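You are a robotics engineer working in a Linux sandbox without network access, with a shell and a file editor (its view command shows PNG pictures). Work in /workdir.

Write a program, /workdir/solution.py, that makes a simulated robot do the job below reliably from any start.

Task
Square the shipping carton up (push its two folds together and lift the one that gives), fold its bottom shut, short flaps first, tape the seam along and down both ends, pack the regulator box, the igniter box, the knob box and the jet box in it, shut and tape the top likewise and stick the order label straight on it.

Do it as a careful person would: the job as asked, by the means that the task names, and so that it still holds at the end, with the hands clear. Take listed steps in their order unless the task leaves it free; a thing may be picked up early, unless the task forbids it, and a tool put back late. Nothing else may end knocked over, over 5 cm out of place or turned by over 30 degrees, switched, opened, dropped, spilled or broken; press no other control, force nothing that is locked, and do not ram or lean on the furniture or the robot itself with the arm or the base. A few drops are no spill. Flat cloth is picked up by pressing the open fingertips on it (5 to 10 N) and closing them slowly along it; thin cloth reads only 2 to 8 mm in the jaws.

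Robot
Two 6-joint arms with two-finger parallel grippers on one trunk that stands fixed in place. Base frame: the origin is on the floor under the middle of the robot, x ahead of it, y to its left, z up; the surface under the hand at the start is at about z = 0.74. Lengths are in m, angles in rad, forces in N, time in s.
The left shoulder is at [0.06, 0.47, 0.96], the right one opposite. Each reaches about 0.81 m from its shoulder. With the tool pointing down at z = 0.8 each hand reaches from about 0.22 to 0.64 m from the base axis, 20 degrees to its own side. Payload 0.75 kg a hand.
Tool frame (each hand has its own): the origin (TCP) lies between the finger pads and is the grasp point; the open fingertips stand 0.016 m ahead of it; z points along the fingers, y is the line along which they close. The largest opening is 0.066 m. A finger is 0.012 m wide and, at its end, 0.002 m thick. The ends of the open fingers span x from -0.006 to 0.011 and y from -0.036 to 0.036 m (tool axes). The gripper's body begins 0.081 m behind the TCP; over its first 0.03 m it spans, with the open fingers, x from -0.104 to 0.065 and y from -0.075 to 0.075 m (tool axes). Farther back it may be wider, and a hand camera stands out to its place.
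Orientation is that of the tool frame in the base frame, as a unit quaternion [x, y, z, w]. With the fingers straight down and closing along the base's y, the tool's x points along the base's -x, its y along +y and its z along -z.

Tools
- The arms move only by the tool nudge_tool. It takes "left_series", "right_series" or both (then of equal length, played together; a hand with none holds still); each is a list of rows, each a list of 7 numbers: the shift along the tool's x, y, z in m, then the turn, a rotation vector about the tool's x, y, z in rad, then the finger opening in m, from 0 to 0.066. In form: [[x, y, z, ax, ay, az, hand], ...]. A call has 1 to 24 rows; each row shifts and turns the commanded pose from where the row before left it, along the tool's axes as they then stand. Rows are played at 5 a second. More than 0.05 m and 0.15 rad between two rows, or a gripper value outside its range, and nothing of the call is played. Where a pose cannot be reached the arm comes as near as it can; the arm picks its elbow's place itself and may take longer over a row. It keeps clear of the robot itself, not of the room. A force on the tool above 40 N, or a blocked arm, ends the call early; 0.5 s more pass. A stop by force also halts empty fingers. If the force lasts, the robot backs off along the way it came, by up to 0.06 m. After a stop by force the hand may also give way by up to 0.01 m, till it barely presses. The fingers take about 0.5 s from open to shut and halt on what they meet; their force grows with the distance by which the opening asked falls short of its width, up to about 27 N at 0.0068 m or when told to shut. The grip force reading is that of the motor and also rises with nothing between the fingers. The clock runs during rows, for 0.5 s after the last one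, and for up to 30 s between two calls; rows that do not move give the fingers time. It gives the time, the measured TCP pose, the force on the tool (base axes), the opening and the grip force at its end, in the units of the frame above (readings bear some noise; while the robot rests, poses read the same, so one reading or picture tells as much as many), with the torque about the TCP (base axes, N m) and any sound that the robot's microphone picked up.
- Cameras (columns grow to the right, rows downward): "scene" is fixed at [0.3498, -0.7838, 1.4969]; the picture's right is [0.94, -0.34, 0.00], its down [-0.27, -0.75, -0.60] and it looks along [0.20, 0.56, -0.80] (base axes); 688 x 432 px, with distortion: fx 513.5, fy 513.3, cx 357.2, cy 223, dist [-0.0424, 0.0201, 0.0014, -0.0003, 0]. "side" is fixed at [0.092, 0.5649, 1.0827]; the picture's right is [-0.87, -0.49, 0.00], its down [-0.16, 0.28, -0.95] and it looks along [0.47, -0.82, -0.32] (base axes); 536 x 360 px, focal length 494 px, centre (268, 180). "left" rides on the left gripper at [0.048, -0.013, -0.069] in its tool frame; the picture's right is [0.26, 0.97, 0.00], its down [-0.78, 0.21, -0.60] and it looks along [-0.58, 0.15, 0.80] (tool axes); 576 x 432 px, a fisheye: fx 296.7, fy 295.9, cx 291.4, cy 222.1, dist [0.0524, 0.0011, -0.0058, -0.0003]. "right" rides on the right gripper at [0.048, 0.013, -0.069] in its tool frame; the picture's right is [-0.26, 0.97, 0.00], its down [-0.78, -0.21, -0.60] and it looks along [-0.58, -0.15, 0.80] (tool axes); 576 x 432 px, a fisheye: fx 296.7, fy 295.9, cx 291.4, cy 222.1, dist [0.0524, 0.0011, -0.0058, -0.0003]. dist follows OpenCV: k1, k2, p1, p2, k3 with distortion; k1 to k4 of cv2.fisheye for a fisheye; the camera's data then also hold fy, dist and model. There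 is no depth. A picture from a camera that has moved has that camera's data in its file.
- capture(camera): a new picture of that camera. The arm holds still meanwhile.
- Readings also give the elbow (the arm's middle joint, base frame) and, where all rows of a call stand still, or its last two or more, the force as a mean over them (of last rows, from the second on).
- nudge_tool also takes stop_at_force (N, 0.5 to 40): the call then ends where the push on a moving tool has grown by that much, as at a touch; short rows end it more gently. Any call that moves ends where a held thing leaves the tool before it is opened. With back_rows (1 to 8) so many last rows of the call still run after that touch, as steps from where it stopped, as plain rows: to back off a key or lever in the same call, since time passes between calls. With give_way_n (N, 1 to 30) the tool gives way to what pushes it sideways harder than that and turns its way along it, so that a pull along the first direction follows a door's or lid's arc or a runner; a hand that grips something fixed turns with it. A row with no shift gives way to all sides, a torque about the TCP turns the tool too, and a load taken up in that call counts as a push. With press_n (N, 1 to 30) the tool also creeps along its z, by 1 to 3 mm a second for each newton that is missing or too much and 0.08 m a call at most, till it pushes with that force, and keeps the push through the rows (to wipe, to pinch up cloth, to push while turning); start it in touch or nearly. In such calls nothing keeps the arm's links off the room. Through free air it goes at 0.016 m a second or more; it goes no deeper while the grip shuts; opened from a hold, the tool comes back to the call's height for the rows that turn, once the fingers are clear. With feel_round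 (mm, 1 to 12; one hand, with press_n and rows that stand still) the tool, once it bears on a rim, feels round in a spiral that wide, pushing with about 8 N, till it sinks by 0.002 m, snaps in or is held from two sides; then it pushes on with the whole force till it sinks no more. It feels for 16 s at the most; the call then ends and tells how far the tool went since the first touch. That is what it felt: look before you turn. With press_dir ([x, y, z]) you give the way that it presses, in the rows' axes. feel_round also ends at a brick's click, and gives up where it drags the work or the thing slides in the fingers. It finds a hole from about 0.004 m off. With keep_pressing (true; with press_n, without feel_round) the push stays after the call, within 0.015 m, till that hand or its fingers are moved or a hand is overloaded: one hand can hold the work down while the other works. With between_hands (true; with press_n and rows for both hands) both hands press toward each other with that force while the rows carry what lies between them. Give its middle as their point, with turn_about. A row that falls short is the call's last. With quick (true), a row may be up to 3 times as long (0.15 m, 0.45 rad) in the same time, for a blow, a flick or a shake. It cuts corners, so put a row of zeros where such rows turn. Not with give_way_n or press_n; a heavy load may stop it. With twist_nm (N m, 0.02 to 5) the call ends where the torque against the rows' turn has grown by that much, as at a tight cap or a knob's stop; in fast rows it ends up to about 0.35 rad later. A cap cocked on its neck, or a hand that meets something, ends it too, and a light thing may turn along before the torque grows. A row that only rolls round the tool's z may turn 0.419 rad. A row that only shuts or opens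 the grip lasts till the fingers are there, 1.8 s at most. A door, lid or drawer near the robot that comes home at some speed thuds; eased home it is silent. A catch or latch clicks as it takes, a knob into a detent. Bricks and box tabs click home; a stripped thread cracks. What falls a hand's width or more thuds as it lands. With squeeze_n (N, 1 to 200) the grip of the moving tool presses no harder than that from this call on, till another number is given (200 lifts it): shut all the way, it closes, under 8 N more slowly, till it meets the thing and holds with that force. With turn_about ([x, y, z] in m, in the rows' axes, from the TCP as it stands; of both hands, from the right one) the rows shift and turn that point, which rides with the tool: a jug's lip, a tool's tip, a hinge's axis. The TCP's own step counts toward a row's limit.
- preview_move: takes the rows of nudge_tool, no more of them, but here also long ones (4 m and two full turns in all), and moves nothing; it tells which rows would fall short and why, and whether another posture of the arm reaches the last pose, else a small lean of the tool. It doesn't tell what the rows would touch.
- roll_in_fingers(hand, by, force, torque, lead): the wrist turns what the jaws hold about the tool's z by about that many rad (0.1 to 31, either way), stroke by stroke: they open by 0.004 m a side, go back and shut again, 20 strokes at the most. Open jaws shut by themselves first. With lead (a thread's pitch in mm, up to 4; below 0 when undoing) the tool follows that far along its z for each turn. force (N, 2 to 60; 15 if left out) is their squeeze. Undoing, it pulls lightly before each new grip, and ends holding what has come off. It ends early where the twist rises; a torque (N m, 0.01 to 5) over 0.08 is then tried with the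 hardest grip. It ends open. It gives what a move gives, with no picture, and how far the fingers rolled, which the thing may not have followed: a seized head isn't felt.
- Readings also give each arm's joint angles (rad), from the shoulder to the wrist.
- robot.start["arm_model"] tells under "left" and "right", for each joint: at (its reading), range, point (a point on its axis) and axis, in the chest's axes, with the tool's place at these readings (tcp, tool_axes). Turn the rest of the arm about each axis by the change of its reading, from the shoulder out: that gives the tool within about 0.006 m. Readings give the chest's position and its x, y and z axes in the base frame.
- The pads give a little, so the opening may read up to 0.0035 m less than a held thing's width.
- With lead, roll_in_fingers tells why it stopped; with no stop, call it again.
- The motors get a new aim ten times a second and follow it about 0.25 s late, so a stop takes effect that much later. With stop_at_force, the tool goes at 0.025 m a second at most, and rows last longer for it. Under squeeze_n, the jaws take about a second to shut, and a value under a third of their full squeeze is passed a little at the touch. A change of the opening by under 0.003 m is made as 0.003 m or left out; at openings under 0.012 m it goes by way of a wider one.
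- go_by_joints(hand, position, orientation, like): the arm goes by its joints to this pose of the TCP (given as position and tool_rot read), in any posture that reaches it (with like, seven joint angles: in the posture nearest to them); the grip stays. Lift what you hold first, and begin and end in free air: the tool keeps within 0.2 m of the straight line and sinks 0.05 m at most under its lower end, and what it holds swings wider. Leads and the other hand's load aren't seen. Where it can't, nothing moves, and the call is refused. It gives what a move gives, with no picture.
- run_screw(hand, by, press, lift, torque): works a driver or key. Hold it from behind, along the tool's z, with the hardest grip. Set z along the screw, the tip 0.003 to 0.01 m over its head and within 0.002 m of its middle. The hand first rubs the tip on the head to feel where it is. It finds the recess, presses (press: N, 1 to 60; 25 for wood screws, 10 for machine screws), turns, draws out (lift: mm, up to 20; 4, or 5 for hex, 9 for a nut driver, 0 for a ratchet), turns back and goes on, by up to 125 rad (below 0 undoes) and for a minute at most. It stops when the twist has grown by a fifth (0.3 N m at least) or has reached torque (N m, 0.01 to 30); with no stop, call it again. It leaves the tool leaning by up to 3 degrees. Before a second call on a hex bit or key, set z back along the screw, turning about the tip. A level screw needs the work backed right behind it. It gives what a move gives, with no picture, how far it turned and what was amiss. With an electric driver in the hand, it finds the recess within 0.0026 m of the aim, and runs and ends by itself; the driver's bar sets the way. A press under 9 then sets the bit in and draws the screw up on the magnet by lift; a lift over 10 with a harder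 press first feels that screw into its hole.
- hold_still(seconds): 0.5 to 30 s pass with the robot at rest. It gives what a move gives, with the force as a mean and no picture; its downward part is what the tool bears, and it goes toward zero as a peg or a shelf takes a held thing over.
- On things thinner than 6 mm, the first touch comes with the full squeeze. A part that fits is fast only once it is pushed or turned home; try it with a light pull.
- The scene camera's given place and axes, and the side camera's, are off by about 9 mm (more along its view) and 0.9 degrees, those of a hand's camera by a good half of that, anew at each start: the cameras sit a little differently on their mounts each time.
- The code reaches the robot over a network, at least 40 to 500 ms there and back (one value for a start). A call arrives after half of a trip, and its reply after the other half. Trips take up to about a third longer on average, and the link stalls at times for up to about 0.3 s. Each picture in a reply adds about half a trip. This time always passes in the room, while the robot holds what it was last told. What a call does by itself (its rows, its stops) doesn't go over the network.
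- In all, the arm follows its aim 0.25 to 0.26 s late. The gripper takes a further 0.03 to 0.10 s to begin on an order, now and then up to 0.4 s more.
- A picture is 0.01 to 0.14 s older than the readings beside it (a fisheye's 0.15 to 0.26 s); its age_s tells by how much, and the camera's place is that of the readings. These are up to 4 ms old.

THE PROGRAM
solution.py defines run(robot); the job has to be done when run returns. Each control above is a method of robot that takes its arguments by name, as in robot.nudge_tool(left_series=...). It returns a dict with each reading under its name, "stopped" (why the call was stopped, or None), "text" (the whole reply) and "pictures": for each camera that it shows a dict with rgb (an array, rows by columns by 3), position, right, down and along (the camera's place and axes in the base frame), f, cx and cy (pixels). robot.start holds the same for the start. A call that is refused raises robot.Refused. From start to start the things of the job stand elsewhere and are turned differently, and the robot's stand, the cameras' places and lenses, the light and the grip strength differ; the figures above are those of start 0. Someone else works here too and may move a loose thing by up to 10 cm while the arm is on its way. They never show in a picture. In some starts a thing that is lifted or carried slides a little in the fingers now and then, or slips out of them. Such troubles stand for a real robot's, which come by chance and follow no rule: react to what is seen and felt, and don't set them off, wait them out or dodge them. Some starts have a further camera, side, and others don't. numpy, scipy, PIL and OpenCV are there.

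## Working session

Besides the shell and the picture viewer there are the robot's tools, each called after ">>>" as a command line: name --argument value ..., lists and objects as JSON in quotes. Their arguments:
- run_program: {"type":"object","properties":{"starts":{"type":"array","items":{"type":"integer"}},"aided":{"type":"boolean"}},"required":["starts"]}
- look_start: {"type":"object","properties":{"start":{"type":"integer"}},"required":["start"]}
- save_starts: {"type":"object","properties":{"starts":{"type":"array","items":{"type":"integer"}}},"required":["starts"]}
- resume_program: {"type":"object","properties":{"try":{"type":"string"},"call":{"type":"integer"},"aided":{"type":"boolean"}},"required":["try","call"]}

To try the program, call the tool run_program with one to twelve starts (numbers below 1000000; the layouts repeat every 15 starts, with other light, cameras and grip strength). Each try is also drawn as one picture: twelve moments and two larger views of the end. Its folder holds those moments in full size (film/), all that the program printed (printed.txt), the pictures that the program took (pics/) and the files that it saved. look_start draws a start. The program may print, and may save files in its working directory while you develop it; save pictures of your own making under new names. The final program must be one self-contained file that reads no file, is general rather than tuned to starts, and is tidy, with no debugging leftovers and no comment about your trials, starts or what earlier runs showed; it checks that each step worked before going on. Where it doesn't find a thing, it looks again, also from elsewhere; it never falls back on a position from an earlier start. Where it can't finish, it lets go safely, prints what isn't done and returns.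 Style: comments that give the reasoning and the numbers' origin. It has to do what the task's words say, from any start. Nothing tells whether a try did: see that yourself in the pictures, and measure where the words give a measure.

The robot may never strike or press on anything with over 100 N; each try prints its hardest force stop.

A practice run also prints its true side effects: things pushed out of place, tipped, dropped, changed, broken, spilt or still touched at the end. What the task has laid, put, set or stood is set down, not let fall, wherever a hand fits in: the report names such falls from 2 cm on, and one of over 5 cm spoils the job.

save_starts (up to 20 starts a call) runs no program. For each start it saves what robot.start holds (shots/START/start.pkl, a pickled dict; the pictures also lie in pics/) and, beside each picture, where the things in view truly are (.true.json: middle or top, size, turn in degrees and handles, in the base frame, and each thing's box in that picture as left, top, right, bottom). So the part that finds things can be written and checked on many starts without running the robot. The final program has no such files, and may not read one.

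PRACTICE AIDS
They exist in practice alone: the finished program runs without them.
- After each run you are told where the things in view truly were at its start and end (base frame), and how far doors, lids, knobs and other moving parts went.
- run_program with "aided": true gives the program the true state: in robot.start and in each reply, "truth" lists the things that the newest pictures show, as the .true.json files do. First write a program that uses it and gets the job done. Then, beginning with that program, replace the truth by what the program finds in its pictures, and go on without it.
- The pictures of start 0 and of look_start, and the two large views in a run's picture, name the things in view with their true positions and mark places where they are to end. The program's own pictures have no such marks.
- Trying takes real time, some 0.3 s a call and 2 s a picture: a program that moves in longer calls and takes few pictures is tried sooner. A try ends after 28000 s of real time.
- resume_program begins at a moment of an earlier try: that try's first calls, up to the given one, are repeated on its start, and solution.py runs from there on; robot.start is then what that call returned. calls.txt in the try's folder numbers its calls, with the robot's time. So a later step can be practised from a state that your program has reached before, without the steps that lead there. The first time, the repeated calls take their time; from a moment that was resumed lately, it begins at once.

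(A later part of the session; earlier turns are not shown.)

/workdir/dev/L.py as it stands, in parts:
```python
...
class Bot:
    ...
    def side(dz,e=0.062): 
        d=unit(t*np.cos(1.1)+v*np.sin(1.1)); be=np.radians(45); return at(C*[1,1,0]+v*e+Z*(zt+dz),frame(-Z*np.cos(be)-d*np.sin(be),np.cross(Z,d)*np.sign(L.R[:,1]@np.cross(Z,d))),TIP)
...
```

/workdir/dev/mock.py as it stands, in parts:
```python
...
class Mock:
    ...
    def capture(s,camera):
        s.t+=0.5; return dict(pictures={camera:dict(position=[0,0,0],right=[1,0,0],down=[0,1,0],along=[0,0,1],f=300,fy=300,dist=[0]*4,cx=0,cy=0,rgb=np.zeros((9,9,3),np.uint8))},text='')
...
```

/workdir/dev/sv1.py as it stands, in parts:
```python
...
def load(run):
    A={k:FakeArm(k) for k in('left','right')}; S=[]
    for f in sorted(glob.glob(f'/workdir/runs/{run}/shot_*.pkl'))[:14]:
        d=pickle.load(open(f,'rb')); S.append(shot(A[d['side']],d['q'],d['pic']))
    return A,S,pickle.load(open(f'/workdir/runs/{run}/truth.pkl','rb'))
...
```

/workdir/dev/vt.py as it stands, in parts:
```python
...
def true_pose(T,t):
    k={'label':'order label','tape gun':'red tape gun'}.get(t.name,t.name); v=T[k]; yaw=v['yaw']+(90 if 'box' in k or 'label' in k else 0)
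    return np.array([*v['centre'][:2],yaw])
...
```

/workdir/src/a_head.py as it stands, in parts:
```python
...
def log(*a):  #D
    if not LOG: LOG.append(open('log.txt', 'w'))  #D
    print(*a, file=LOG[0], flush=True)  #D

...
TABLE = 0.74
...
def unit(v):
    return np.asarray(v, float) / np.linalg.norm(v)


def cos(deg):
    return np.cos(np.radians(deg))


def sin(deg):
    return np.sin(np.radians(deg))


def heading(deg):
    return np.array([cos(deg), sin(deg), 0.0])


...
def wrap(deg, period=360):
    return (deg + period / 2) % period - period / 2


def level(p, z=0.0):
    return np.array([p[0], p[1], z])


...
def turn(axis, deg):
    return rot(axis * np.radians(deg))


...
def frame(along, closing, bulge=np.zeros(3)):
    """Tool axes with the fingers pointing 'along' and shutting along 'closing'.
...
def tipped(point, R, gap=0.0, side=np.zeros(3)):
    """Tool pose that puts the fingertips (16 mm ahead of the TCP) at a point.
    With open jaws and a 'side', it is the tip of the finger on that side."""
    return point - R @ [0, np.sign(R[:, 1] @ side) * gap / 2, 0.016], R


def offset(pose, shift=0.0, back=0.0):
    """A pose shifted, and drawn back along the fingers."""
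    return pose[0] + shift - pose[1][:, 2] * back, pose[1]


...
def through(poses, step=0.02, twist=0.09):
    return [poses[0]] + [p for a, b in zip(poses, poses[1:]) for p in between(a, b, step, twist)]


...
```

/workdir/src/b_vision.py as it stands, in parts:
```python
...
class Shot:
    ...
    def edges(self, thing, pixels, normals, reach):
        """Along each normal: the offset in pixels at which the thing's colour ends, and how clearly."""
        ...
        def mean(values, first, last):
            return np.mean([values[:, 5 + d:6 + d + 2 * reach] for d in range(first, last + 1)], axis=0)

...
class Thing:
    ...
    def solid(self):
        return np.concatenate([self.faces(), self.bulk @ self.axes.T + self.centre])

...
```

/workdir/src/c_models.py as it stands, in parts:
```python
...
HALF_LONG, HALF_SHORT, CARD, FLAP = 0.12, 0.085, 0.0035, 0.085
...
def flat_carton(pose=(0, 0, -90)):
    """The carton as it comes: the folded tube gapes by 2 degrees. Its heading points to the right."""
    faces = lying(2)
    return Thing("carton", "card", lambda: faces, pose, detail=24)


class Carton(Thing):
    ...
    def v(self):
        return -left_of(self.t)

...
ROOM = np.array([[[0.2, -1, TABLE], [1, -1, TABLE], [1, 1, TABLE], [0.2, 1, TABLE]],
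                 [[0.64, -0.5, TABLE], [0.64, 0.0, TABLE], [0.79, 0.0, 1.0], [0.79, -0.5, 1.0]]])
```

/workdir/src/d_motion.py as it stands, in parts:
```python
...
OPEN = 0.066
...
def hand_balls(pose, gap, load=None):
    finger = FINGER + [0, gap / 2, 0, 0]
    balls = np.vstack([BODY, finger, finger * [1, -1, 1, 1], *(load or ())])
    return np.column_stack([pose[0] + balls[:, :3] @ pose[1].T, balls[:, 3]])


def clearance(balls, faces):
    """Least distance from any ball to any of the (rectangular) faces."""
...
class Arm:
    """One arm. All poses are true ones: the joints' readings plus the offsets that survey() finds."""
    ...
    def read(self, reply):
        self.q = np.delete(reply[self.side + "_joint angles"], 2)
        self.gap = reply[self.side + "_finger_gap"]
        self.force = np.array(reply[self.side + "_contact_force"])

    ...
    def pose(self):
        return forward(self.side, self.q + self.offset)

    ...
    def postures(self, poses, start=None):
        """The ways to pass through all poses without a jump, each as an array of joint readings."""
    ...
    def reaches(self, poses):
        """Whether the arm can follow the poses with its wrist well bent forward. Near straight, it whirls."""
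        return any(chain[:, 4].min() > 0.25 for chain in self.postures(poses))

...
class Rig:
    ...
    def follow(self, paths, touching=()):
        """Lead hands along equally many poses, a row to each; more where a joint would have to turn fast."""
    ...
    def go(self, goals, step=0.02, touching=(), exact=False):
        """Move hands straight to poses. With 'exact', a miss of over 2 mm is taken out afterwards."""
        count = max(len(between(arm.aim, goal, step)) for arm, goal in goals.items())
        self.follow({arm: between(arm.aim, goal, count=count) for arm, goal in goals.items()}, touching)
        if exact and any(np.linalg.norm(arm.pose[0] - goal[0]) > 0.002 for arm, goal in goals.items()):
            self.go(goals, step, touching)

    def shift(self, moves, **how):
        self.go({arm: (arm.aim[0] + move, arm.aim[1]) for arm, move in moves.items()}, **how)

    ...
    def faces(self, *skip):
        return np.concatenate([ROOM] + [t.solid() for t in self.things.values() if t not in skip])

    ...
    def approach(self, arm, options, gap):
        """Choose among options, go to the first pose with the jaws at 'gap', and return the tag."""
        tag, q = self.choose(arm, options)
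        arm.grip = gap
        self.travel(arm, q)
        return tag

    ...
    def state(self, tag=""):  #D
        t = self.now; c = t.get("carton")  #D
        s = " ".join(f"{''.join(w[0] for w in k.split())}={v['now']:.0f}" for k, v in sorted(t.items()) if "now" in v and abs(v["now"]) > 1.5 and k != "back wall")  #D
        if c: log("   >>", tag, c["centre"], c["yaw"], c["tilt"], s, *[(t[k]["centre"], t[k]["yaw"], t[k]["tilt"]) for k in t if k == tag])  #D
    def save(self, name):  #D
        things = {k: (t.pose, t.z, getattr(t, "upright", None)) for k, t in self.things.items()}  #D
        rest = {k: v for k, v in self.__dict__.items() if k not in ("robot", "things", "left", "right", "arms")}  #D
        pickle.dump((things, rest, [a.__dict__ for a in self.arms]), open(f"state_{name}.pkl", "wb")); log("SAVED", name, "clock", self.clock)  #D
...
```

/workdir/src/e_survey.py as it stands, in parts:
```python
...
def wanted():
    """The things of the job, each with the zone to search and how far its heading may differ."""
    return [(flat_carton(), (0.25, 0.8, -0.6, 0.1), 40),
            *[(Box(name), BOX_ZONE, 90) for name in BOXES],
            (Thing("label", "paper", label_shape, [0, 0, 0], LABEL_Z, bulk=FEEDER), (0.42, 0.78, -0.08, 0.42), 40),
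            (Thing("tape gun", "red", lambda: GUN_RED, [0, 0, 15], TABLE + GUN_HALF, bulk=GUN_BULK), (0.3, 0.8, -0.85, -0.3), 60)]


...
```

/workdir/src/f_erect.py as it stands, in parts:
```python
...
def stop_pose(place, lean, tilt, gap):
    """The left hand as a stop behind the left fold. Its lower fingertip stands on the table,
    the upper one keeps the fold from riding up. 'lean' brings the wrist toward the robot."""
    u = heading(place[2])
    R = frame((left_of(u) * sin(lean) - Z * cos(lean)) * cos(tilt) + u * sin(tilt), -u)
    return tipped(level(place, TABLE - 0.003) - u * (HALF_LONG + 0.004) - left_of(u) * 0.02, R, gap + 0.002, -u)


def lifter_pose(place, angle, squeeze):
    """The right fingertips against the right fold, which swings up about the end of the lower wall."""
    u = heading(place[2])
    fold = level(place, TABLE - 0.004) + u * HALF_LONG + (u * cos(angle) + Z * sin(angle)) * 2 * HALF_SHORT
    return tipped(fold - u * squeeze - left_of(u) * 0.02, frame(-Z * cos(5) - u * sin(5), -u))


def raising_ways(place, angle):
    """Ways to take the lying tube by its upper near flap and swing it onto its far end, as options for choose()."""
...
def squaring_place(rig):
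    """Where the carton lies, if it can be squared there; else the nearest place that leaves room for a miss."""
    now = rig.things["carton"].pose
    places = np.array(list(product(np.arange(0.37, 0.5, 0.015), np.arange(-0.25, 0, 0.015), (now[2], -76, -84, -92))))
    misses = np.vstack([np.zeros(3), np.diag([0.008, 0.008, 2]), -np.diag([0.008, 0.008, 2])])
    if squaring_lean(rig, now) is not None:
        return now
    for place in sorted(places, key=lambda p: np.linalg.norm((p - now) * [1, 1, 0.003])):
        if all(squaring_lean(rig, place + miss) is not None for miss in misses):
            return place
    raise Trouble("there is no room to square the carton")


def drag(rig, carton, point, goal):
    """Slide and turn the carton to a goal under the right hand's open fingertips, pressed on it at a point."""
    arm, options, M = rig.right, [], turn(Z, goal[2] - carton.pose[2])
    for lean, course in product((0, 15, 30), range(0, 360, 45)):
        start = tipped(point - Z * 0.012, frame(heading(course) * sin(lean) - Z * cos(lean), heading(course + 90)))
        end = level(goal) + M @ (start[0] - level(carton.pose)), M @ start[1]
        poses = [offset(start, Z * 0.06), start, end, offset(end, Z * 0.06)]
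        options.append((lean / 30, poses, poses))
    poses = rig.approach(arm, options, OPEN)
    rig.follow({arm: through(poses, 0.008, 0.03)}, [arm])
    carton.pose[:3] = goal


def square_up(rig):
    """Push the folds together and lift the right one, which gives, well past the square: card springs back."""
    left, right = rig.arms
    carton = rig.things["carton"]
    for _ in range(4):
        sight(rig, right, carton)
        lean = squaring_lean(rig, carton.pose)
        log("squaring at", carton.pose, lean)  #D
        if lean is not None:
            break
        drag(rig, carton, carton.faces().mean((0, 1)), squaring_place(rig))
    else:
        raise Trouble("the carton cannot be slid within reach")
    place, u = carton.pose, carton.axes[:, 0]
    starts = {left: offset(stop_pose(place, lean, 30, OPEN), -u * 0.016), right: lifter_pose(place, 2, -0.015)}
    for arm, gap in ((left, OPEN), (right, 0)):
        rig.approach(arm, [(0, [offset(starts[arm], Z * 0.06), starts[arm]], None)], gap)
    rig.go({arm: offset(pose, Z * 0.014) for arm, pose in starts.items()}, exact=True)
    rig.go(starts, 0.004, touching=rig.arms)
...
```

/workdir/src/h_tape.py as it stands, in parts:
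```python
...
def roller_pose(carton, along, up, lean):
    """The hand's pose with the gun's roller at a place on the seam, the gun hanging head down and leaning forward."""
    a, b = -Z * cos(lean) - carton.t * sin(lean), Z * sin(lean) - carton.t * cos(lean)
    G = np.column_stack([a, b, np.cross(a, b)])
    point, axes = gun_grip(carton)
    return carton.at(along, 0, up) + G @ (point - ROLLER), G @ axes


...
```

```bash
cd /workdir; cat > /tmp/t4.py <<'E'
exec(open('/workdir/dev/vt.py').read())
import types
TT=pickle.load(open('/workdir/dev/truths.pk','rb'))
def mkrig(n):
    rig=types.SimpleNamespace(things={},left=Arm('left'),right=Arm('right'))
    for e in wanted():
        t=e[0]; t.pose=true_pose(TT[n],t); t.pose[2]=wrap(t.pose[2],180 if t.name=='label' else 360); rig.things[t.name]=t
    rig.front,rig.edge=json.load(open('/workdir/dev/edges.json'))[str(n)]
    return rig
if __name__=='__main__':
  for n in range(15):
    rig=mkrig(n); place=rig.things['carton'].pose; out=[]
    rim = np.pad(flat_carton(place).rim()[..., ::4, :].reshape(-1, 3), ((0, 0), (0, 1)))
    lift = [lifter_pose(place, 2, -0.015)] + [lifter_pose(place, a, 0) for a in (30, 60, 90, 118)]
    for lean in (0,-12,12,-24):
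        stop = [stop_pose(place, lean, 30, OPEN), stop_pose(place, lean, 52, 0)]
        out.append((lean,[round(clearance(hand_balls(s,g),rig.things['label'].solid())*1000) for s,g in zip(stop,(OPEN,0))],rig.left.reaches(through([offset(stop[0], Z * 0.06)] + stop, 0.05, 0.15))*1))
    print(n,place,rig.things['label'].pose,*out,'rim',round(clearance(rim,np.concatenate([ROOM[1:],rig.things['tape gun'].solid(),rig.things['label'].solid()]))*1000),'gun',round(clearance(hand_balls(lift[0],0),rig.things['tape gun'].solid())*1000),len(rig.right.postures(lift)),any(rig.right.postures(through(way, 0.05, 0.2)) for _, way, _ in raising_ways(place, 45)))
E
python3 /tmp/t4.py
```

```text
0 [  0.57   -0.259 -93.   ] [ 0.542  0.068 -2.   ] (0, [47, -7], 0) (-12, [47, -8], 0) (12, [47, -8], 0) (-24, [47, -13], 0) rim 0 gun 50 1 True
1 [  0.404  -0.049 -91.   ] [ 0.567  0.304 -9.   ] (0, [132, 66], 1) (-12, [120, 58], 1) (12, [148, 79], 1) (-24, [114, 52], 1) rim 10 gun 49 1 False
2 [  0.454  -0.184 -90.   ] [0.574 0.092 0.   ] (0, [52, -14], 1) (-12, [37, -18], 0) (12, [73, 1], 1) (-24, [30, -28], 0) rim 50 gun 27 1 True
3 [  0.454  -0.134 -90.   ] [0.574 0.142 0.   ] (0, [52, -14], 1) (-12, [37, -18], 1) (12, [73, 1], 1) (-24, [30, -28], 0) rim 50 gun 27 1 True
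4 [  0.504  -0.134 -90.   ] [0.624 0.142 0.   ] (0, [52, -14], 1) (-12, [37, -18], 0) (12, [73, 1], 1) (-24, [30, -28], 0) rim 1 gun 27 1 True
5 [  0.454  -0.184 -90.   ] [0.574 0.092 0.   ] (0, [52, -14], 1) (-12, [37, -18], 0) (12, [73, 1], 1) (-24, [30, -28], 0) rim 50 gun 27 1 True
6 [  0.428  -0.135 -68.   ] [ 0.603  0.1   -6.   ] (0, [103, 115], 0) (-12, [73, 103], 1) (12, [134, 132], 0) (-24, [49, 99], 1) rim 0 gun 3 1 True
7 [  0.454  -0.084 -90.   ] [0.574 0.192 0.   ] (0, [52, -14], 1) (-12, [37, -18], 1) (12, [73, 1], 1) (-24, [30, -28], 1) rim 50 gun 27 1 True
8 [  0.439  -0.166 -84.   ] [  0.668   0.168 -18.   ] (0, [161, 124], 1) (-12, [137, 110], 1) (12, [187, 141], 1) (-24, [120, 100], 0) rim 37 gun 76 1 True
9 [  0.454  -0.134 -90.   ] [0.574 0.142 0.   ] (0, [52, -14], 1) (-12, [37, -18], 1) (12, [73, 1], 1) (-24, [30, -28], 0) rim 50 gun 27 1 True
10 [  0.448  -0.143 -92.   ] [  0.537   0.233 -17.   ] (0, [119, 45], 1) (-12, [114, 33], 0) (12, [127, 60], 1) (-24, [109, 24], 0) rim 8 gun 17 1 False
11 [  0.419  -0.263 -84.   ] [0.574 0.042 0.   ] (0, [94, 43], 0) (-12, [71, 32], 0) (12, [120, 61], 0) (-24, [55, 32], 0) rim 42 gun 5 1 True
12 [  0.383  -0.103 -81.   ] [0.572 0.134 2.   ] (0, [85, 78], 1) (-12, [55, 65], 1) (12, [117, 97], 0) (-24, [30, 62], 1) rim 57 gun 60 1 False
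13 [   0.497   -0.247 -107.   ] [ 0.575  0.039 -8.   ] (0, [16, -19], 0) (-12, [18, -21], 0) (12, [14, -20], 0) (-24, [20, -27], 0) rim 0 gun 44 1 False
14 [  0.428  -0.145 -71.   ] [ 0.576  0.143 -8.   ] (0, [100, 76], 0) (-12, [71, 63], 1) (12, [130, 95], 0) (-24, [47, 60], 1) rim 1 gun -8 1 True
```

```bash
cd /workdir; grep -h "squaring at" runs/06[1-4]*/log.txt | tr '\n' ';' | cut -c1-900; echo; cat > /tmp/t5.py <<'E'
__name__='x'; exec(open('/tmp/t4.py').read())
def stopf(place,lean,tilt,gap,flip):
    p,R=stop_pose(place,lean,tilt,gap); return p,R@turn(Z,180*flip)
for n in (0,1,2,3,4,6,7,8,10,11,12,13,14):
    rig=mkrig(n); place=rig.things['carton'].pose; out=[]
    for flip in (0,1):
      for lean in (0,-12,12,24):
        stop = [stopf(place, lean, 30, OPEN,flip), stopf(place, lean, 52, 0,flip)]
        ch=rig.left.postures(through([offset(stop[0], Z * 0.06)] + stop, 0.05, 0.15))
        out.append(f"{min(round(clearance(hand_balls(s,g),rig.things['label'].solid())*1000) for s,g in zip(stop,(OPEN,0)))}:{max([c[:,4].min() for c in ch] or [-9]):.2f}")
      out.append('|')
    print(n,place,*out)
E
python3 /tmp/t5.py
```

```text
squaring at [  0.375  -0.102 -81.108] 0;squaring at [  0.445  -0.133 -89.694] None;squaring at [  0.426  -0.132 -88.808] 12;squaring at [  0.44   -0.167 -84.488] 0;squaring at [  0.445  -0.132 -89.666] None;squaring at [  0.438  -0.132 -88.663] None;squaring at [  0.432  -0.133 -88.436] None;squaring at [  0.434  -0.13  -87.721] None;

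0 [  0.57   -0.259 -93.   ] -7:-9.00 -8:-9.00 -8:-9.00 -13:-9.00 | -7:-9.00 -8:-9.00 -8:-9.00 -13:-9.00 |
1 [  0.404  -0.049 -91.   ] 66:0.54 58:0.77 79:0.28 96:0.05 | 93:-0.72 73:-0.92 114:-0.67 131:-0.69 |
2 [  0.454  -0.184 -90.   ] -14:0.62 -18:-9.00 1:0.40 23:0.18 | 25:-1.01 14:-9.00 41:-0.72 56:-9.00 |
3 [  0.454  -0.134 -90.   ] -14:0.61 -18:0.81 1:0.38 23:0.14 | 25:-0.86 14:-1.15 41:-0.59 56:-9.00 |
4 [  0.504  -0.134 -90.   ] -14:0.72 -18:-9.00 1:0.49 23:0.24 | 25:-1.04 14:-9.00 41:-0.73 56:-9.00 |
6 [  0.428  -0.135 -68.   ] 103:0.17 73:0.35 132:-0.51 152:-0.55 | 135:-0.56 116:-0.68 154:-9.00 166:0.30 |
7 [  0.454  -0.084 -90.   ] -14:0.62 -18:0.83 1:0.37 23:0.12 | 25:-0.79 14:-1.06 41:-0.60 56:-0.58 |
8 [  0.439  -0.166 -84.   ] 124:0.45 110:0.65 141:0.25 161:-0.39 | 170:-0.80 156:-1.04 185:-9.00 199:-0.39 |
10 [  0.448  -0.143 -92.   ] 45:0.64 33:-9.00 60:0.42 76:0.16 | 45:-0.90 33:-9.00 60:-0.62 76:-9.00 |
11 [  0.419  -0.263 -84.   ] 43:-9.00 32:-9.00 61:-9.00 83:-9.00 | 90:-9.00 77:-9.00 105:-9.00 118:-9.00 |
12 [  0.383  -0.103 -81.   ] 78:0.32 55:0.55 97:0.10 120:-0.60 | 118:-0.56 101:-0.74 129:-9.00 142:-9.00 |
13 [   0.497   -0.247 -107.   ] -19:-9.00 -21:-9.00 -20:-9.00 -24:-9.00 | -19:-9.00 -21:-9.00 -20:-9.00 -24:-9.00 |
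14 [  0.428  -0.145 -71.   ] 76:0.20 63:0.39 95:-0.36 118:-0.52 | 121:-0.60 110:-0.74 133:-0.36 146:0.26 |
```

```bash
cd /workdir; python3 - <<'E'
s=open('src/f_erect.py').read()
a=s.index('def drag('); b=s.index('def square_up(')
s=s[:a]+'''def sliding_ways(place, goal, along):
    """Ways to press the open fingertips on the flat carton, so far along it, and take it to a goal."""
    M = turn(Z, goal[2] - place[2])
    point = level(place, TABLE - 0.004) + heading(place[2]) * along
    move = level(goal, point[2]) + heading(goal[2]) * along - point
    for lean, course in product((0, 15, 30, 45), range(0, 360, 30)):
        start = tipped(point, frame(heading(course) * sin(lean) - Z * cos(lean), heading(course + 90)))
        end = tipped(point + move + unit(move) * 0.005, M @ start[1])   # Friction holds the hand back by 5 mm.
        poses = [offset(start, Z * 0.05), start, end, offset(end, Z * 0.05)]
        yield lean / 30, poses, poses


def slide(rig, carton, goal):
    """Slide the flat carton toward a goal. Turning it takes both hands, so where the left one
    cannot yet reach, the right one only brings it nearer."""
    place, (left, right) = carton.pose, rig.arms
    ways = {arm: [way for way in sliding_ways(place, goal, along) if arm.reaches(through(way[1], 0.05))]
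            for arm, along in ((left, -0.07), (right, 0.2))}
    if not all(ways.values()):
        goal = np.append((level(goal) + (heading(goal[2]) - heading(place[2])) * HALF_SHORT)[:2], place[2])
        ways = {right: sliding_ways(place, goal, HALF_SHORT)}
    ways = {arm: rig.approach(arm, options, OPEN) for arm, options in ways.items()}
    for leg, step in ((1, 0.008), (2, 0.005), (3, 0.008)):
        rig.go({arm: way[leg] for arm, way in ways.items()}, step, touching=ways)
    carton.pose = goal.copy()


'''+s[b:]
s=s.replace("drag(rig, carton, carton.faces().mean((0, 1)), squaring_place(rig))","slide(rig, carton, squaring_place(rig))")
s=s.replace("np.diag([0.008, 0.008, 2]), -np.diag([0.008, 0.008, 2])","np.diag([0.012, 0.012, 3]), -np.diag([0.012, 0.012, 3])")
s=s.replace("(now[2], -76, -84, -92)","(now[2], -72, -78, -84, -90)")
open('src/f_erect.py','w').write(s)
E
dev/cfg None 99; time NOBOX=1 python3 dev/mk2.py 'range(15)' 99 'squaring at|TROUBLE|NO CHAIN' 2>&1 | sed 's/squaring at//' | tr -s ' ' | awk '/^layout/{print b" "$0;b="";next}{b=b$0}' | cut -c1-200
```

```text
solution.py:30: RuntimeWarning: invalid value encountered in divide return np.asarray(v, float) / np.linalg.norm(v) [ 0.57 -0.259 -93. ] None [ 0.437 -0.203 -93. ] None [ 0.415 -0.205 -78. ] 0 layout 
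 [ 0.404 -0.049 -91. ] None [ 0.415 -0.04 -84. ] 0 layout 1 clock 890 cpu 5 tight: []
 [ 0.454 -0.184 -90. ] None [ 0.454 -0.175 -90. ] None [ 0.445 -0.175 -84. ] 12 layout 2 clock 892 cpu 5 tight: []
 [ 0.454 -0.134 -90. ] None [ 0.43 -0.115 -84. ] 0 layout 3 clock 886 cpu 5 tight: []
 [ 0.504 -0.134 -90. ] None [ 0.475 -0.13 -90. ] 12 layout 4 clock 883 cpu 5 tight: []
 [ 0.454 -0.184 -90. ] None [ 0.454 -0.175 -90. ] None [ 0.445 -0.175 -84. ] 12 layout 5 clock 892 cpu 6 tight: []
 [ 0.428 -0.135 -68. ] None [ 0.43 -0.13 -78. ] 0 layout 6 clock 889 cpu 5 tight: []
 [ 0.454 -0.084 -90. ] None [ 0.43 -0.085 -84. ] 0 layout 7 clock 898 cpu 6 tight: []
 [ 0.439 -0.166 -84. ] 0 layout 8 clock 868 cpu 4 tight: []
 [ 0.454 -0.134 -90. ] None [ 0.43 -0.115 -84. ] 0 layout 9 clock 886 cpu 5 tight: []
 [ 0.448 -0.143 -92. ] None [ 0.445 -0.085 -84. ] 0 layout 10 clock 903 cpu 8 tight: []
 [ 0.419 -0.263 -84. ] None [ 0.394 -0.234 -84. ] None [ 0.385 -0.235 -78. ] 0 layout 11 clock 897 cpu 6 tight: []
 [ 0.383 -0.103 -81. ] None [ 0.4 -0.1 -78. ] 0 layout 12 clock 898 cpu 5 tight: []
 [ 0.497 -0.247 -107. ] None [ 0.479 -0.193 -107. ] NoneNot done from 'square_up' on: the right hand cannot reach TROUBLE the right hand cannot reach layout 13 clock 26 cpu 3 tight: []
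 [ 0.428 -0.145 -71. ] None [ 0.415 -0.085 -78. ] 0 layout 14 clock 883 cpu 7 tight: []
real	1m23.058s
user	1m20.147s
sys	0m1.138s
```

```bash
cd /workdir; python3 - <<'E'
s=open('src/f_erect.py').read()
s=s.replace('''def sliding_ways(place, goal, along):
    """Ways to press the open fingertips on the flat carton, so far along it, and take it to a goal."""
    M = turn(Z, goal[2] - place[2])
    point = level(place, TABLE - 0.004) + heading(place[2]) * along
    move = level(goal, point[2]) + heading(goal[2]) * along - point
''','''def sliding_ways(place, goal, spot):
    """Ways to press the open fingertips on a spot of the flat carton and take it to a goal."""
    M = turn(Z, goal[2] - place[2])
    point, target = (level(pose, TABLE - 0.004) + turn(Z, pose[2]) @ spot for pose in (place, goal))
    target += (target - point) * 0.005 / max(np.linalg.norm(target - point), 0.005)   # Friction holds the hand back.
''')
s=s.replace('''        end = tipped(point + move + unit(move) * 0.005, M @ start[1])   # Friction holds the hand back by 5 mm.
''','''        end = tipped(target, M @ start[1])
''')
s=s.replace('''sliding_ways(place, goal, along) if''','''sliding_ways(place, goal, spot) if''').replace("for arm, along in ((left, -0.07), (right, 0.2))}","for arm, spot in ((left, (-0.075, -0.085, 0)), (right, (0.2, 0, 0)))}").replace("sliding_ways(place, goal, HALF_SHORT)","sliding_ways(place, goal, (HALF_SHORT, 0, 0))")
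open('src/f_erect.py','w').write(s)
E
dev/cfg None 99; time NOBOX=1 python3 dev/mk2.py '(0,2,11,13)' 3 'squaring at|TROUBLE|NO CHAIN' 2>&1 | sed 's/squaring at//' | tr -s ' ' | awk '/^layout/{print b" "$0;b="";next}{b=b$0}' | cut -c1-200; dev/cfg "('075',12)" 99 dev/gs.py; RUN=075 dev/lg SAVED
```

```text
 [ 0.57 -0.259 -93. ] None [ 0.437 -0.203 -93. ] None [ 0.415 -0.205 -78. ] 0 layout 0 clock 146 cpu 4 tight: []
 [ 0.454 -0.184 -90. ] None [ 0.445 -0.175 -84. ] 12 layout 2 clock 127 cpu 1 tight: []
 [ 0.419 -0.263 -84. ] None [ 0.394 -0.234 -84. ] None [ 0.385 -0.235 -78. ] 0 layout 11 clock 142 cpu 3 tight: []
 [ 0.497 -0.247 -107. ] None [ 0.479 -0.193 -107. ] None [ 0.445 -0.19 -84. ] 12 layout 13 clock 143 cpu 3 tight: []
SAVED 11 075_start3 call 382
SAVED 12 075_start3 call 408
SAVED 13 075_start3 call 430
SAVED gun 075_start3 call 446
real	0m12.051s
user	0m11.733s
sys	0m0.370s
```

>>> resume_program --try "075_start3" --call 408 --aided true

```text
start 3: the program ran to its end; ended at 1018 s after 59 calls; force stops 0; side effects: spares front top is still touched; sp gun is still touched; picture: runs/078_start3/film.png
truly, at the start (base frame, m): shipping carton middle [0.454, -0.134, 0.742], turned -90.0 degrees; regulator box middle [0.306, 0.097, 0.759], turned -164.0 degrees; shipping carton inside top [0.409, -0.134, 0.828], turned -90.0 degrees; igniter box middle [0.399, 0.242, 0.755], turned -28.0 degrees; knob box middle [0.455, 0.037, 0.759], turned 141.0 degrees; jet box middle [0.523, 0.246, 0.753], turned -146.0 degrees; order label middle [0.574, 0.142, 0.815], turned -90.0 degrees; shipping carton front bottom flap middle [0.36, -0.134, 0.742], turned to 0.0 degrees (shut 90.0, open 0.0); shipping carton left bottom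 flap middle [0.364, -0.098, 0.749], turned to 0.0 degrees (shut 90.0, open 0.0); shipping carton back bottom flap middle [0.36, -0.303, 0.752], turned to 0.0 degrees (shut 90.0, open 0.0); shipping carton left wall middle [0.454, -0.098, 0.749], turned to 2.0 degrees (shut 90.0, open 0.0); shipping carton back wall middle [0.454, -0.303, 0.752], turned to 178.0 degrees (shut 90.0, open 0.0); shipping carton right bottom flap middle [0.364, -0.339, 0.745], turned to -0.0 degrees (shut 90.0, open 0.0); shipping carton right wall middle [0.454, -0.339, 0.745], turned to 2.0 degrees (shut 90.0, open 0.0); shipping carton front top flap middle [0.548, -0.134, 0.742], turned to 0.0 degrees (shut 90.0, open 0.0); shipping carton left top flap middle [0.544, -0.098, 0.749], turned to 0.0 degrees (shut 90.0, open 0.0)
truly, at the end (base frame, m): shipping carton middle [0.459, 0.024, 0.792], turned -45.0 degrees; regulator box middle [0.444, -0.08, 0.766], turned -135.0 degrees; igniter box middle [0.441, -0.081, 0.8], turned 46.0 degrees; jet box middle [0.393, -0.033, 0.796], turned -44.0 degrees; order label middle [0.574, 0.142, 0.815], turned -90.0 degrees; shipping carton front top flap middle [0.429, -0.006, 0.843], turned to 90.3 degrees (shut 90.0, open 0.0); red tape gun middle [0.246, 0.113, 0.907], turned -47.0 degrees; shipping carton back top flap middle [0.369, -0.07, 0.843], turned to 90.2 degrees (shut 90.0, open 0.0); shipping carton right top flap middle [0.454, -0.094, 0.839], turned to 90.0 degrees (shut 90.0, open 0.0); shipping carton left top flap middle [0.344, 0.018, 0.839], turned to 90.0 degrees (shut 90.0, open 0.0); shipping carton front bottom flap middle [0.429, -0.006, 0.742], turned to 90.0 degrees (shut 90.0, open 0.0); shipping carton back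 wall middle [0.338, -0.1, 0.792], turned to 91.1 degrees (shut 90.0, open 0.0); shipping carton back bottom flap middle [0.369, -0.07, 0.742], turned to 90.0 degrees (shut 90.0, open 0.0); shipping carton right wall middle [0.484, -0.124, 0.792], turned to 88.9 degrees (shut 90.0, open 0.0); shipping carton right bottom flap middle [0.454, -0.094, 0.745], turned to 89.7 degrees (shut 90.0, open 0.0); shipping carton left bottom flap middle [0.344, 0.018, 0.745], turned to 89.7 degrees (shut 90.0, open 0.0)
truly, parts that move: shipping carton front bottom flap turns from 90 (shut) to 0 (open) degrees: 0 at the start, 0 to 90 on the way, 90 at the end; shipping carton left bottom flap turns from 90 (shut) to 0 (open) degrees: 0 at the start, 0 to 89.8 on the way, 89.7 at the end; shipping carton back bottom flap turns from 90 (shut) to 0 (open) degrees: 0 at the start, 0 to 90 on the way, 90 at the end; shipping carton left wall turns from 90 (shut) to 0 (open) degrees: 2 at the start, 2 to 88.9 on the way, 88.9 at the end; shipping carton back wall turns from 90 (shut) to 0 (open) degrees: 178 at the start, 91.1 to 178 on the way, 91.1 at the end; shipping carton right bottom flap turns from 90 (shut) to 0 (open) degrees: -0 at the start, -0 to 89.8 on the way, 89.7 at the end; shipping carton right wall turns from 90 (shut) to 0 (open) degrees: 2 at the start, 2 to 88.9 on the way, 88.9 at the end; shipping carton front top flap turns from 90 (shut) to 0 (open) degrees: 0 at the start, -24.1 to 90.3 on the way, 90.3 at the end
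Not done from 'tape_seam' on: stopped in row 10 (right hand): the arm was blocked; the commanded pose is now the measured one
```

```bash
cd /workdir; RUN=078 dev/lg . 170 | sed -n '/STEP 14/,$p' | grep -v '^travel\|^shot\|>> (' | cut -c1-150
```

```text
STEP 14 tape_seam
932 r [0.48 -0.221 1.023] miss [2 0 2] [0 0 0] F [-12 -3 -3] g 65.9
 locate carton [0.68 88] [0.389 -0.036 135.037 90.651 91.338 89.92 90.642 90] moved [5.943 -3.728 0.961]
936 r [0.418 -0.561 1.002] miss [1 -1 -4] [1 0 0] F [8 -2 2] g 65.9
 locate tape gun [0.92 93] [0.474 -0.553 10.635] moved [5.374 6.751 0.259]
943 r [0.436 -0.573 0.884] miss [-2 3 -1] [0 0 0] F [5 -3 -2] g 49.9
 locate tape gun [0.66 97] [0.474 -0.555 10.68] moved [-0.405 -1.736 0.045]
946 r [0.436 -0.579 0.815] miss [-1 -1 0] [0 1 0] F [0 1 1] g 49.9
948 r [0.439 -0.577 0.766] miss [2 0 1] [0 0 0] F [-4 2 4] g 49.9
949 r [0.438 -0.577 0.765] miss [1 0 0] [0 0 0] F [-1 -1 1] g 49.9
jaws [('r', 21.8)]
956 r [0.428 -0.52 0.909] miss [-2 0 -3] [0 0 0] F [-7 0 -5] g 21.8
967 r [0.427 -0.52 0.988] miss [-3 0 -5] [0 1 0] F [-4 4 -5] g 21.8
SAVED gun 078_start3 call 445
971 r [0.614 -0.253 0.95] miss [2 -1 -5] [-2 0 0] F [-10 -2 -3] g 21.8
972 r [0.59 -0.232 0.915] miss [-1 0 -5] [0 0 0] F [10 1 -8] g 21.8
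973 r [0.59 -0.232 0.919] miss [0 0 -1] [0 0 0] F [-1 -1 -8] g 21.8
974 l [0.379 -0.024 0.861] miss [8 -10 30] [-3 -2 0] F [-5 6 24] g 65.9
 heard: rip
978 r [0.55 -0.193 0.952] miss [10 -12 5] [-1 -3 -1] F [12 -2 -5] g 22.1
 gun roller [-135 6 -53] believed [-127 3 -50] lean -18 twist [0 0 3] F [12 -2 -5]
 heard: snap, rip, rip
981 r [0.547 -0.19 0.99] miss [6 -9 1] [-2 -3 1] F [5 -4 -8] g 22.4
 gun roller [-136 2 -16] believed [-124 -1 -13] lean -16 twist [0 0 5] F [5 -4 -8]
984 r [0.526 -0.168 1.042] miss [0 -1 -1] [0 0 0] F [1 -1 -9] g 21.8
 gun roller [-116 1 30] believed [-113 0 29] lean -12 twist [0 0 1] F [1 -1 -9]
 heard: rip
986 r [0.513 -0.154 1.03] miss [1 -1 15] [1 -1 -1] F [7 3 0] g 21.8
 gun roller [-112 6 12] believed [-111 7 9] lean -8 twist [0 -1 0] F [7 3 0]
 heard: rip, rip, rip
990 r [0.447 -0.088 1.037] miss [2 -1 16] [1 -2 -1] F [6 4 0] g 21.8
 gun roller [-54 7 12] believed [-54 7 8] lean 4 twist [0 -1 1] F [6 4 0]
992 l [0.375 -0.014 0.896] miss [3 0 0] [0 -1 1] F [0 1 -3] g 65.9
996 l [0.434 0.016 0.875] miss [-2 -3 -2] [0 0 -1] F [-8 6 1] g 0.0
997 l [0.434 0.02 0.877] miss [-2 0 1] [0 0 0] F [9 -7 -2] g 0.0
999 l [0.442 0.013 0.861] miss [6 -6 30] [-3 -1 1] F [-4 3 19] g 0.0
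 heard: rip, rip, rip
 heard: rip, rip, rip
 heard: rip
1012 r [0.24 0.125 0.988] miss [5 1 10] [-1 -3 0] F [0 -11 1] g 22.1
 gun roller [98 4 9] believed [99 9 2] lean 54 twist [0 -3 3] F [0 -11 1]
1013 l [0.408 -0.024 0.862] miss [7 -7 33] [-3 -2 0] F [5 -4 10] g 0.0
 heard: rip
1016 r [0.209 0.153 0.971] miss [3 0 -3] [0 -1 0] F [1 -16 -4] g 21.8
 gun roller [142 2 -10] believed [137 4 -11] lean 53 twist [0 -2 0] F [1 -16 -4]
 heard: rip, snap, rip
1018 r [0.209 0.142 0.919] miss [-18 10 -60] [-3 0 1] F [0 -11 -3] g 22.1 stopped in row 10 (right hand): the arm was blocked; the commanded pose is n
stopped in row 10 (right hand): the arm was blocked; the commanded pose is now the measured one [array([1.6 , 0.95, 0.92, -1.2 , 1.25, 0.74])]
TROUBLE stopped in row 10 (right hand): the arm was blocked; the commanded pose is now the measured one
```

```bash
cd /workdir; cat > dev/x1.py <<'E'
def exp(rig):
    carton, (left, right) = rig.things["carton"], rig.arms
    carton.pose[:2] -= carton.v[:2]*0.055
    def roll(*keys, step=0.006):
        rig.follow({right: through([right.aim] + [roller_pose(carton, *key) for key in keys], step, 0.05)}, [right])
        rig.state(keys[-1])
    rig.go({right: roller_pose(carton, -0.19, -0.03, -30)})
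    rig.robot.capture(camera='side')
    rig.go({right: roller_pose(carton, -0.16, -0.066, -30)}, exact=True)
    rig.shift({left: -Z * 0.012}, touching=[left])
    roll((-0.145, -0.06, -24)); rig.robot.capture(camera='side')
    roll((-0.125, -0.055, -24)); roll((-0.104, -0.05, -24)); rig.robot.capture(camera='side')
    for up in (-0.04,-0.03,-0.02,-0.008):
        roll((-0.104, up, -24)); rig.robot.capture(camera='side')
    roll((-0.108, 0.01, -22), (-0.112, 0.03, -14)); rig.robot.capture(camera='side')
STEPS=[exp]
E
dev/cfg "('078','gun',0)" 99 dev/gs.py dev/x1.py
```

```text
(no output)
```

>>> resume_program --try "078_start3" --call 445 --aided true

```text
start 3: the program ran to its end; ended at 989 s after 20 calls; force stops 0; side effects: spares back top is still touched; spares front top is still touched; sp gun is still touched; picture: runs/079_start3/film.png
truly, at the start (base frame, m): shipping carton middle [0.454, -0.134, 0.742], turned -90.0 degrees; regulator box middle [0.306, 0.097, 0.759], turned -164.0 degrees; shipping carton inside top [0.409, -0.134, 0.828], turned -90.0 degrees; igniter box middle [0.399, 0.242, 0.755], turned -28.0 degrees; knob box middle [0.455, 0.037, 0.759], turned 141.0 degrees; jet box middle [0.523, 0.246, 0.753], turned -146.0 degrees; order label middle [0.574, 0.142, 0.815], turned -90.0 degrees; shipping carton front bottom flap middle [0.36, -0.134, 0.742], turned to 0.0 degrees (shut 90.0, open 0.0); shipping carton left bottom flap middle [0.364, -0.098, 0.749], turned to 0.0 degrees (shut 90.0, open 0.0); shipping carton back bottom flap middle [0.36, -0.303, 0.752], turned to 0.0 degrees (shut 90.0, open 0.0); shipping carton left wall middle [0.454, -0.098, 0.749], turned to 2.0 degrees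 (shut 90.0, open 0.0); shipping carton back wall middle [0.454, -0.303, 0.752], turned to 178.0 degrees (shut 90.0, open 0.0); shipping carton right bottom flap middle [0.364, -0.339, 0.745], turned to -0.0 degrees (shut 90.0, open 0.0); shipping carton right wall middle [0.454, -0.339, 0.745], turned to 2.0 degrees (shut 90.0, open 0.0); shipping carton front top flap middle [0.548, -0.134, 0.742], turned to 0.0 degrees (shut 90.0, open 0.0); shipping carton left top flap middle [0.544, -0.098, 0.749], turned to 0.0 degrees (shut 90.0, open 0.0)
truly, at the end (base frame, m): shipping carton middle [0.459, 0.024, 0.792], turned -45.0 degrees; regulator box middle [0.444, -0.081, 0.766], turned -135.0 degrees; igniter box middle [0.442, -0.082, 0.8], turned 46.0 degrees; jet box middle [0.393, -0.034, 0.796], turned -44.0 degrees; order label middle [0.574, 0.142, 0.815], turned -90.0 degrees; shipping carton front top flap middle [0.429, -0.006, 0.843], turned to 90.3 degrees (shut 90.0, open 0.0); shipping carton back top flap middle [0.369, -0.07, 0.843], turned to 90.3 degrees (shut 90.0, open 0.0); shipping carton left top flap middle [0.344, 0.018, 0.839], turned to 90.0 degrees (shut 90.0, open 0.0); red tape gun middle [0.499, -0.213, 1.0], turned 134.0 degrees; shipping carton right top flap middle [0.454, -0.095, 0.839], turned to 90.0 degrees (shut 90.0, open 0.0); shipping carton back wall middle [0.338, -0.101, 0.792], turned to 91.1 degrees (shut 90.0, open 0.0); shipping carton left wall middle [0.313, 0.048, 0.792], turned to 88.9 degrees (shut 90.0, open 0.0); shipping carton front bottom flap middle [0.429, -0.006, 0.742], turned to 90.0 degrees (shut 90.0, open 0.0); shipping carton left bottom flap middle [0.344, 0.018, 0.745], turned to 89.8 degrees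 (shut 90.0, open 0.0); shipping carton right bottom flap middle [0.454, -0.095, 0.745], turned to 89.7 degrees (shut 90.0, open 0.0); shipping carton right wall middle [0.485, -0.125, 0.792], turned to 88.9 degrees (shut 90.0, open 0.0)
truly, parts that move: shipping carton front bottom flap turns from 90 (shut) to 0 (open) degrees: 0 at the start, 0 to 90 on the way, 90 at the end; shipping carton left bottom flap turns from 90 (shut) to 0 (open) degrees: 0 at the start, 0 to 89.8 on the way, 89.8 at the end; shipping carton back bottom flap turns from 90 (shut) to 0 (open) degrees: 0 at the start, 0 to 90 on the way, 90 at the end; shipping carton left wall turns from 90 (shut) to 0 (open) degrees: 2 at the start, 2 to 88.9 on the way, 88.9 at the end; shipping carton back wall turns from 90 (shut) to 0 (open) degrees: 178 at the start, 91.1 to 178 on the way, 91.1 at the end; shipping carton right bottom flap turns from 90 (shut) to 0 (open) degrees: -0 at the start, -0 to 89.7 on the way, 89.7 at the end; shipping carton right wall turns from 90 (shut) to 0 (open) degrees: 2 at the start, 2 to 88.9 on the way, 88.9 at the end; shipping carton front top flap turns from 90 (shut) to 0 (open) degrees: 0 at the start, -24.1 to 90.3 on the way, 90.3 at the end
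```

```bash
cd /workdir; dev/lg 'heard|gun roller' 150; python3 -c "
from PIL import Image; import glob
fs=sorted(glob.glob(sorted(glob.glob('runs/*'))[-1]+'/pics/*side.png'))
W=Image.new('RGB',(4*450,2*450))
for i,f in enumerate(fs[:8]): W.paste(Image.open(f).crop((230,110,380,260)).resize((450,450),Image.LANCZOS),(450*(i%4),450*(i//4)))
W.save('/tmp/m.png')"
```

```text
 gun roller [-147 -55 -61] believed [-145 -1 -64] lean -23 twist [1 0 1] F [8 0 -7]
 gun roller [-135 -53 -58] believed [-135 0 -59] lean -22 twist [0 0 1] F [11 -1 -6]
 gun roller [-134 -53 -59] believed [-124 -1 -56] lean -17 twist [0 0 4] F [12 -3 -6]
 gun roller [-134 -56 -53] believed [-123 -3 -49] lean -17 twist [0 0 4] F [4 -4 -9]
 gun roller [-135 -55 -42] believed [-123 -3 -39] lean -16 twist [0 0 5] F [4 -4 -10]
 gun roller [-133 -55 -32] believed [-123 -2 -28] lean -17 twist [0 0 4] F [4 -4 -9]
 gun roller [-135 -55 -21] believed [-123 -3 -16] lean -16 twist [0 0 5] F [4 -3 -9]
 gun roller [-114 -52 28] believed [-113 0 26] lean -13 twist [0 0 1] F [2 2 -7]
```

View /tmp/m.png

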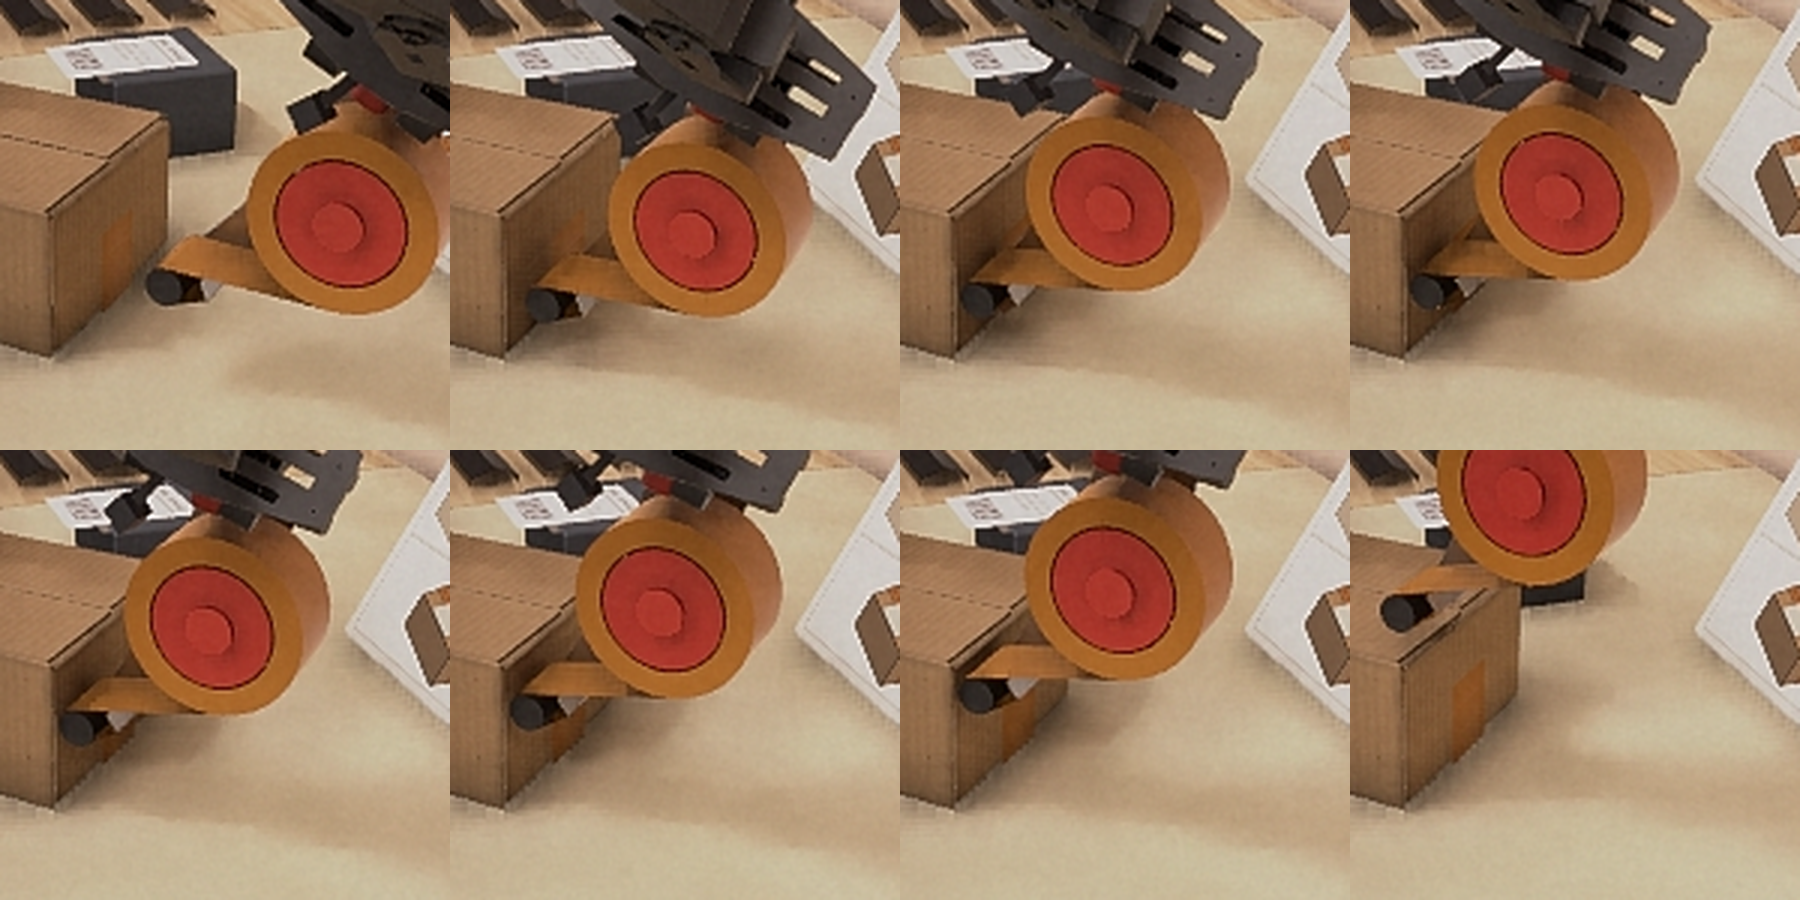

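```bash
cd /workdir; cat > dev/x1.py <<'E'
def exp(rig):
    carton, (left, right) = rig.things["carton"], rig.arms
    def roll(*keys, step=0.006):
        rig.follow({right: through([right.aim] + [roller_pose(carton, *key) for key in keys], step, 0.05)}, [right])
        rig.state(keys[-1])
    rig.go({right: roller_pose(carton, -0.19, -0.03, -30)})
    rig.go({right: roller_pose(carton, -0.16, -0.066, -30)}, exact=True)
    rig.shift({left: -Z * 0.012}, touching=[left])
    roll((-0.145, -0.06, -24)); 
    roll((-0.125, -0.055, -24)); roll((-0.104, -0.05, -24))
    for up in (-0.044,-0.038,-0.032,-0.026,-0.02,-0.014,-0.008):
        roll((-0.104, up, -24))
    roll((-0.19,-0.008,-24)); rig.robot.capture(camera='side')
    log('again at -35')
    roll((-0.145, -0.035, -24)); roll((-0.104, -0.032, -24))
    for up in (-0.024,-0.016,-0.008): roll((-0.104, up, -24))
    roll((-0.19,-0.008,-24)); rig.robot.capture(camera='side')
    log('again at -45')
    roll((-0.145, -0.045, -24)); roll((-0.104, -0.042, -24))
    for up in (-0.034,-0.026,-0.016,-0.008): roll((-0.104, up, -24))
    roll((-0.19,-0.008,-24)); rig.robot.capture(camera='side')
STEPS=[exp]
E
dev/cfg "('078','gun',0)" 99 dev/gs.py dev/x1.py
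```

```text
(no output)
```

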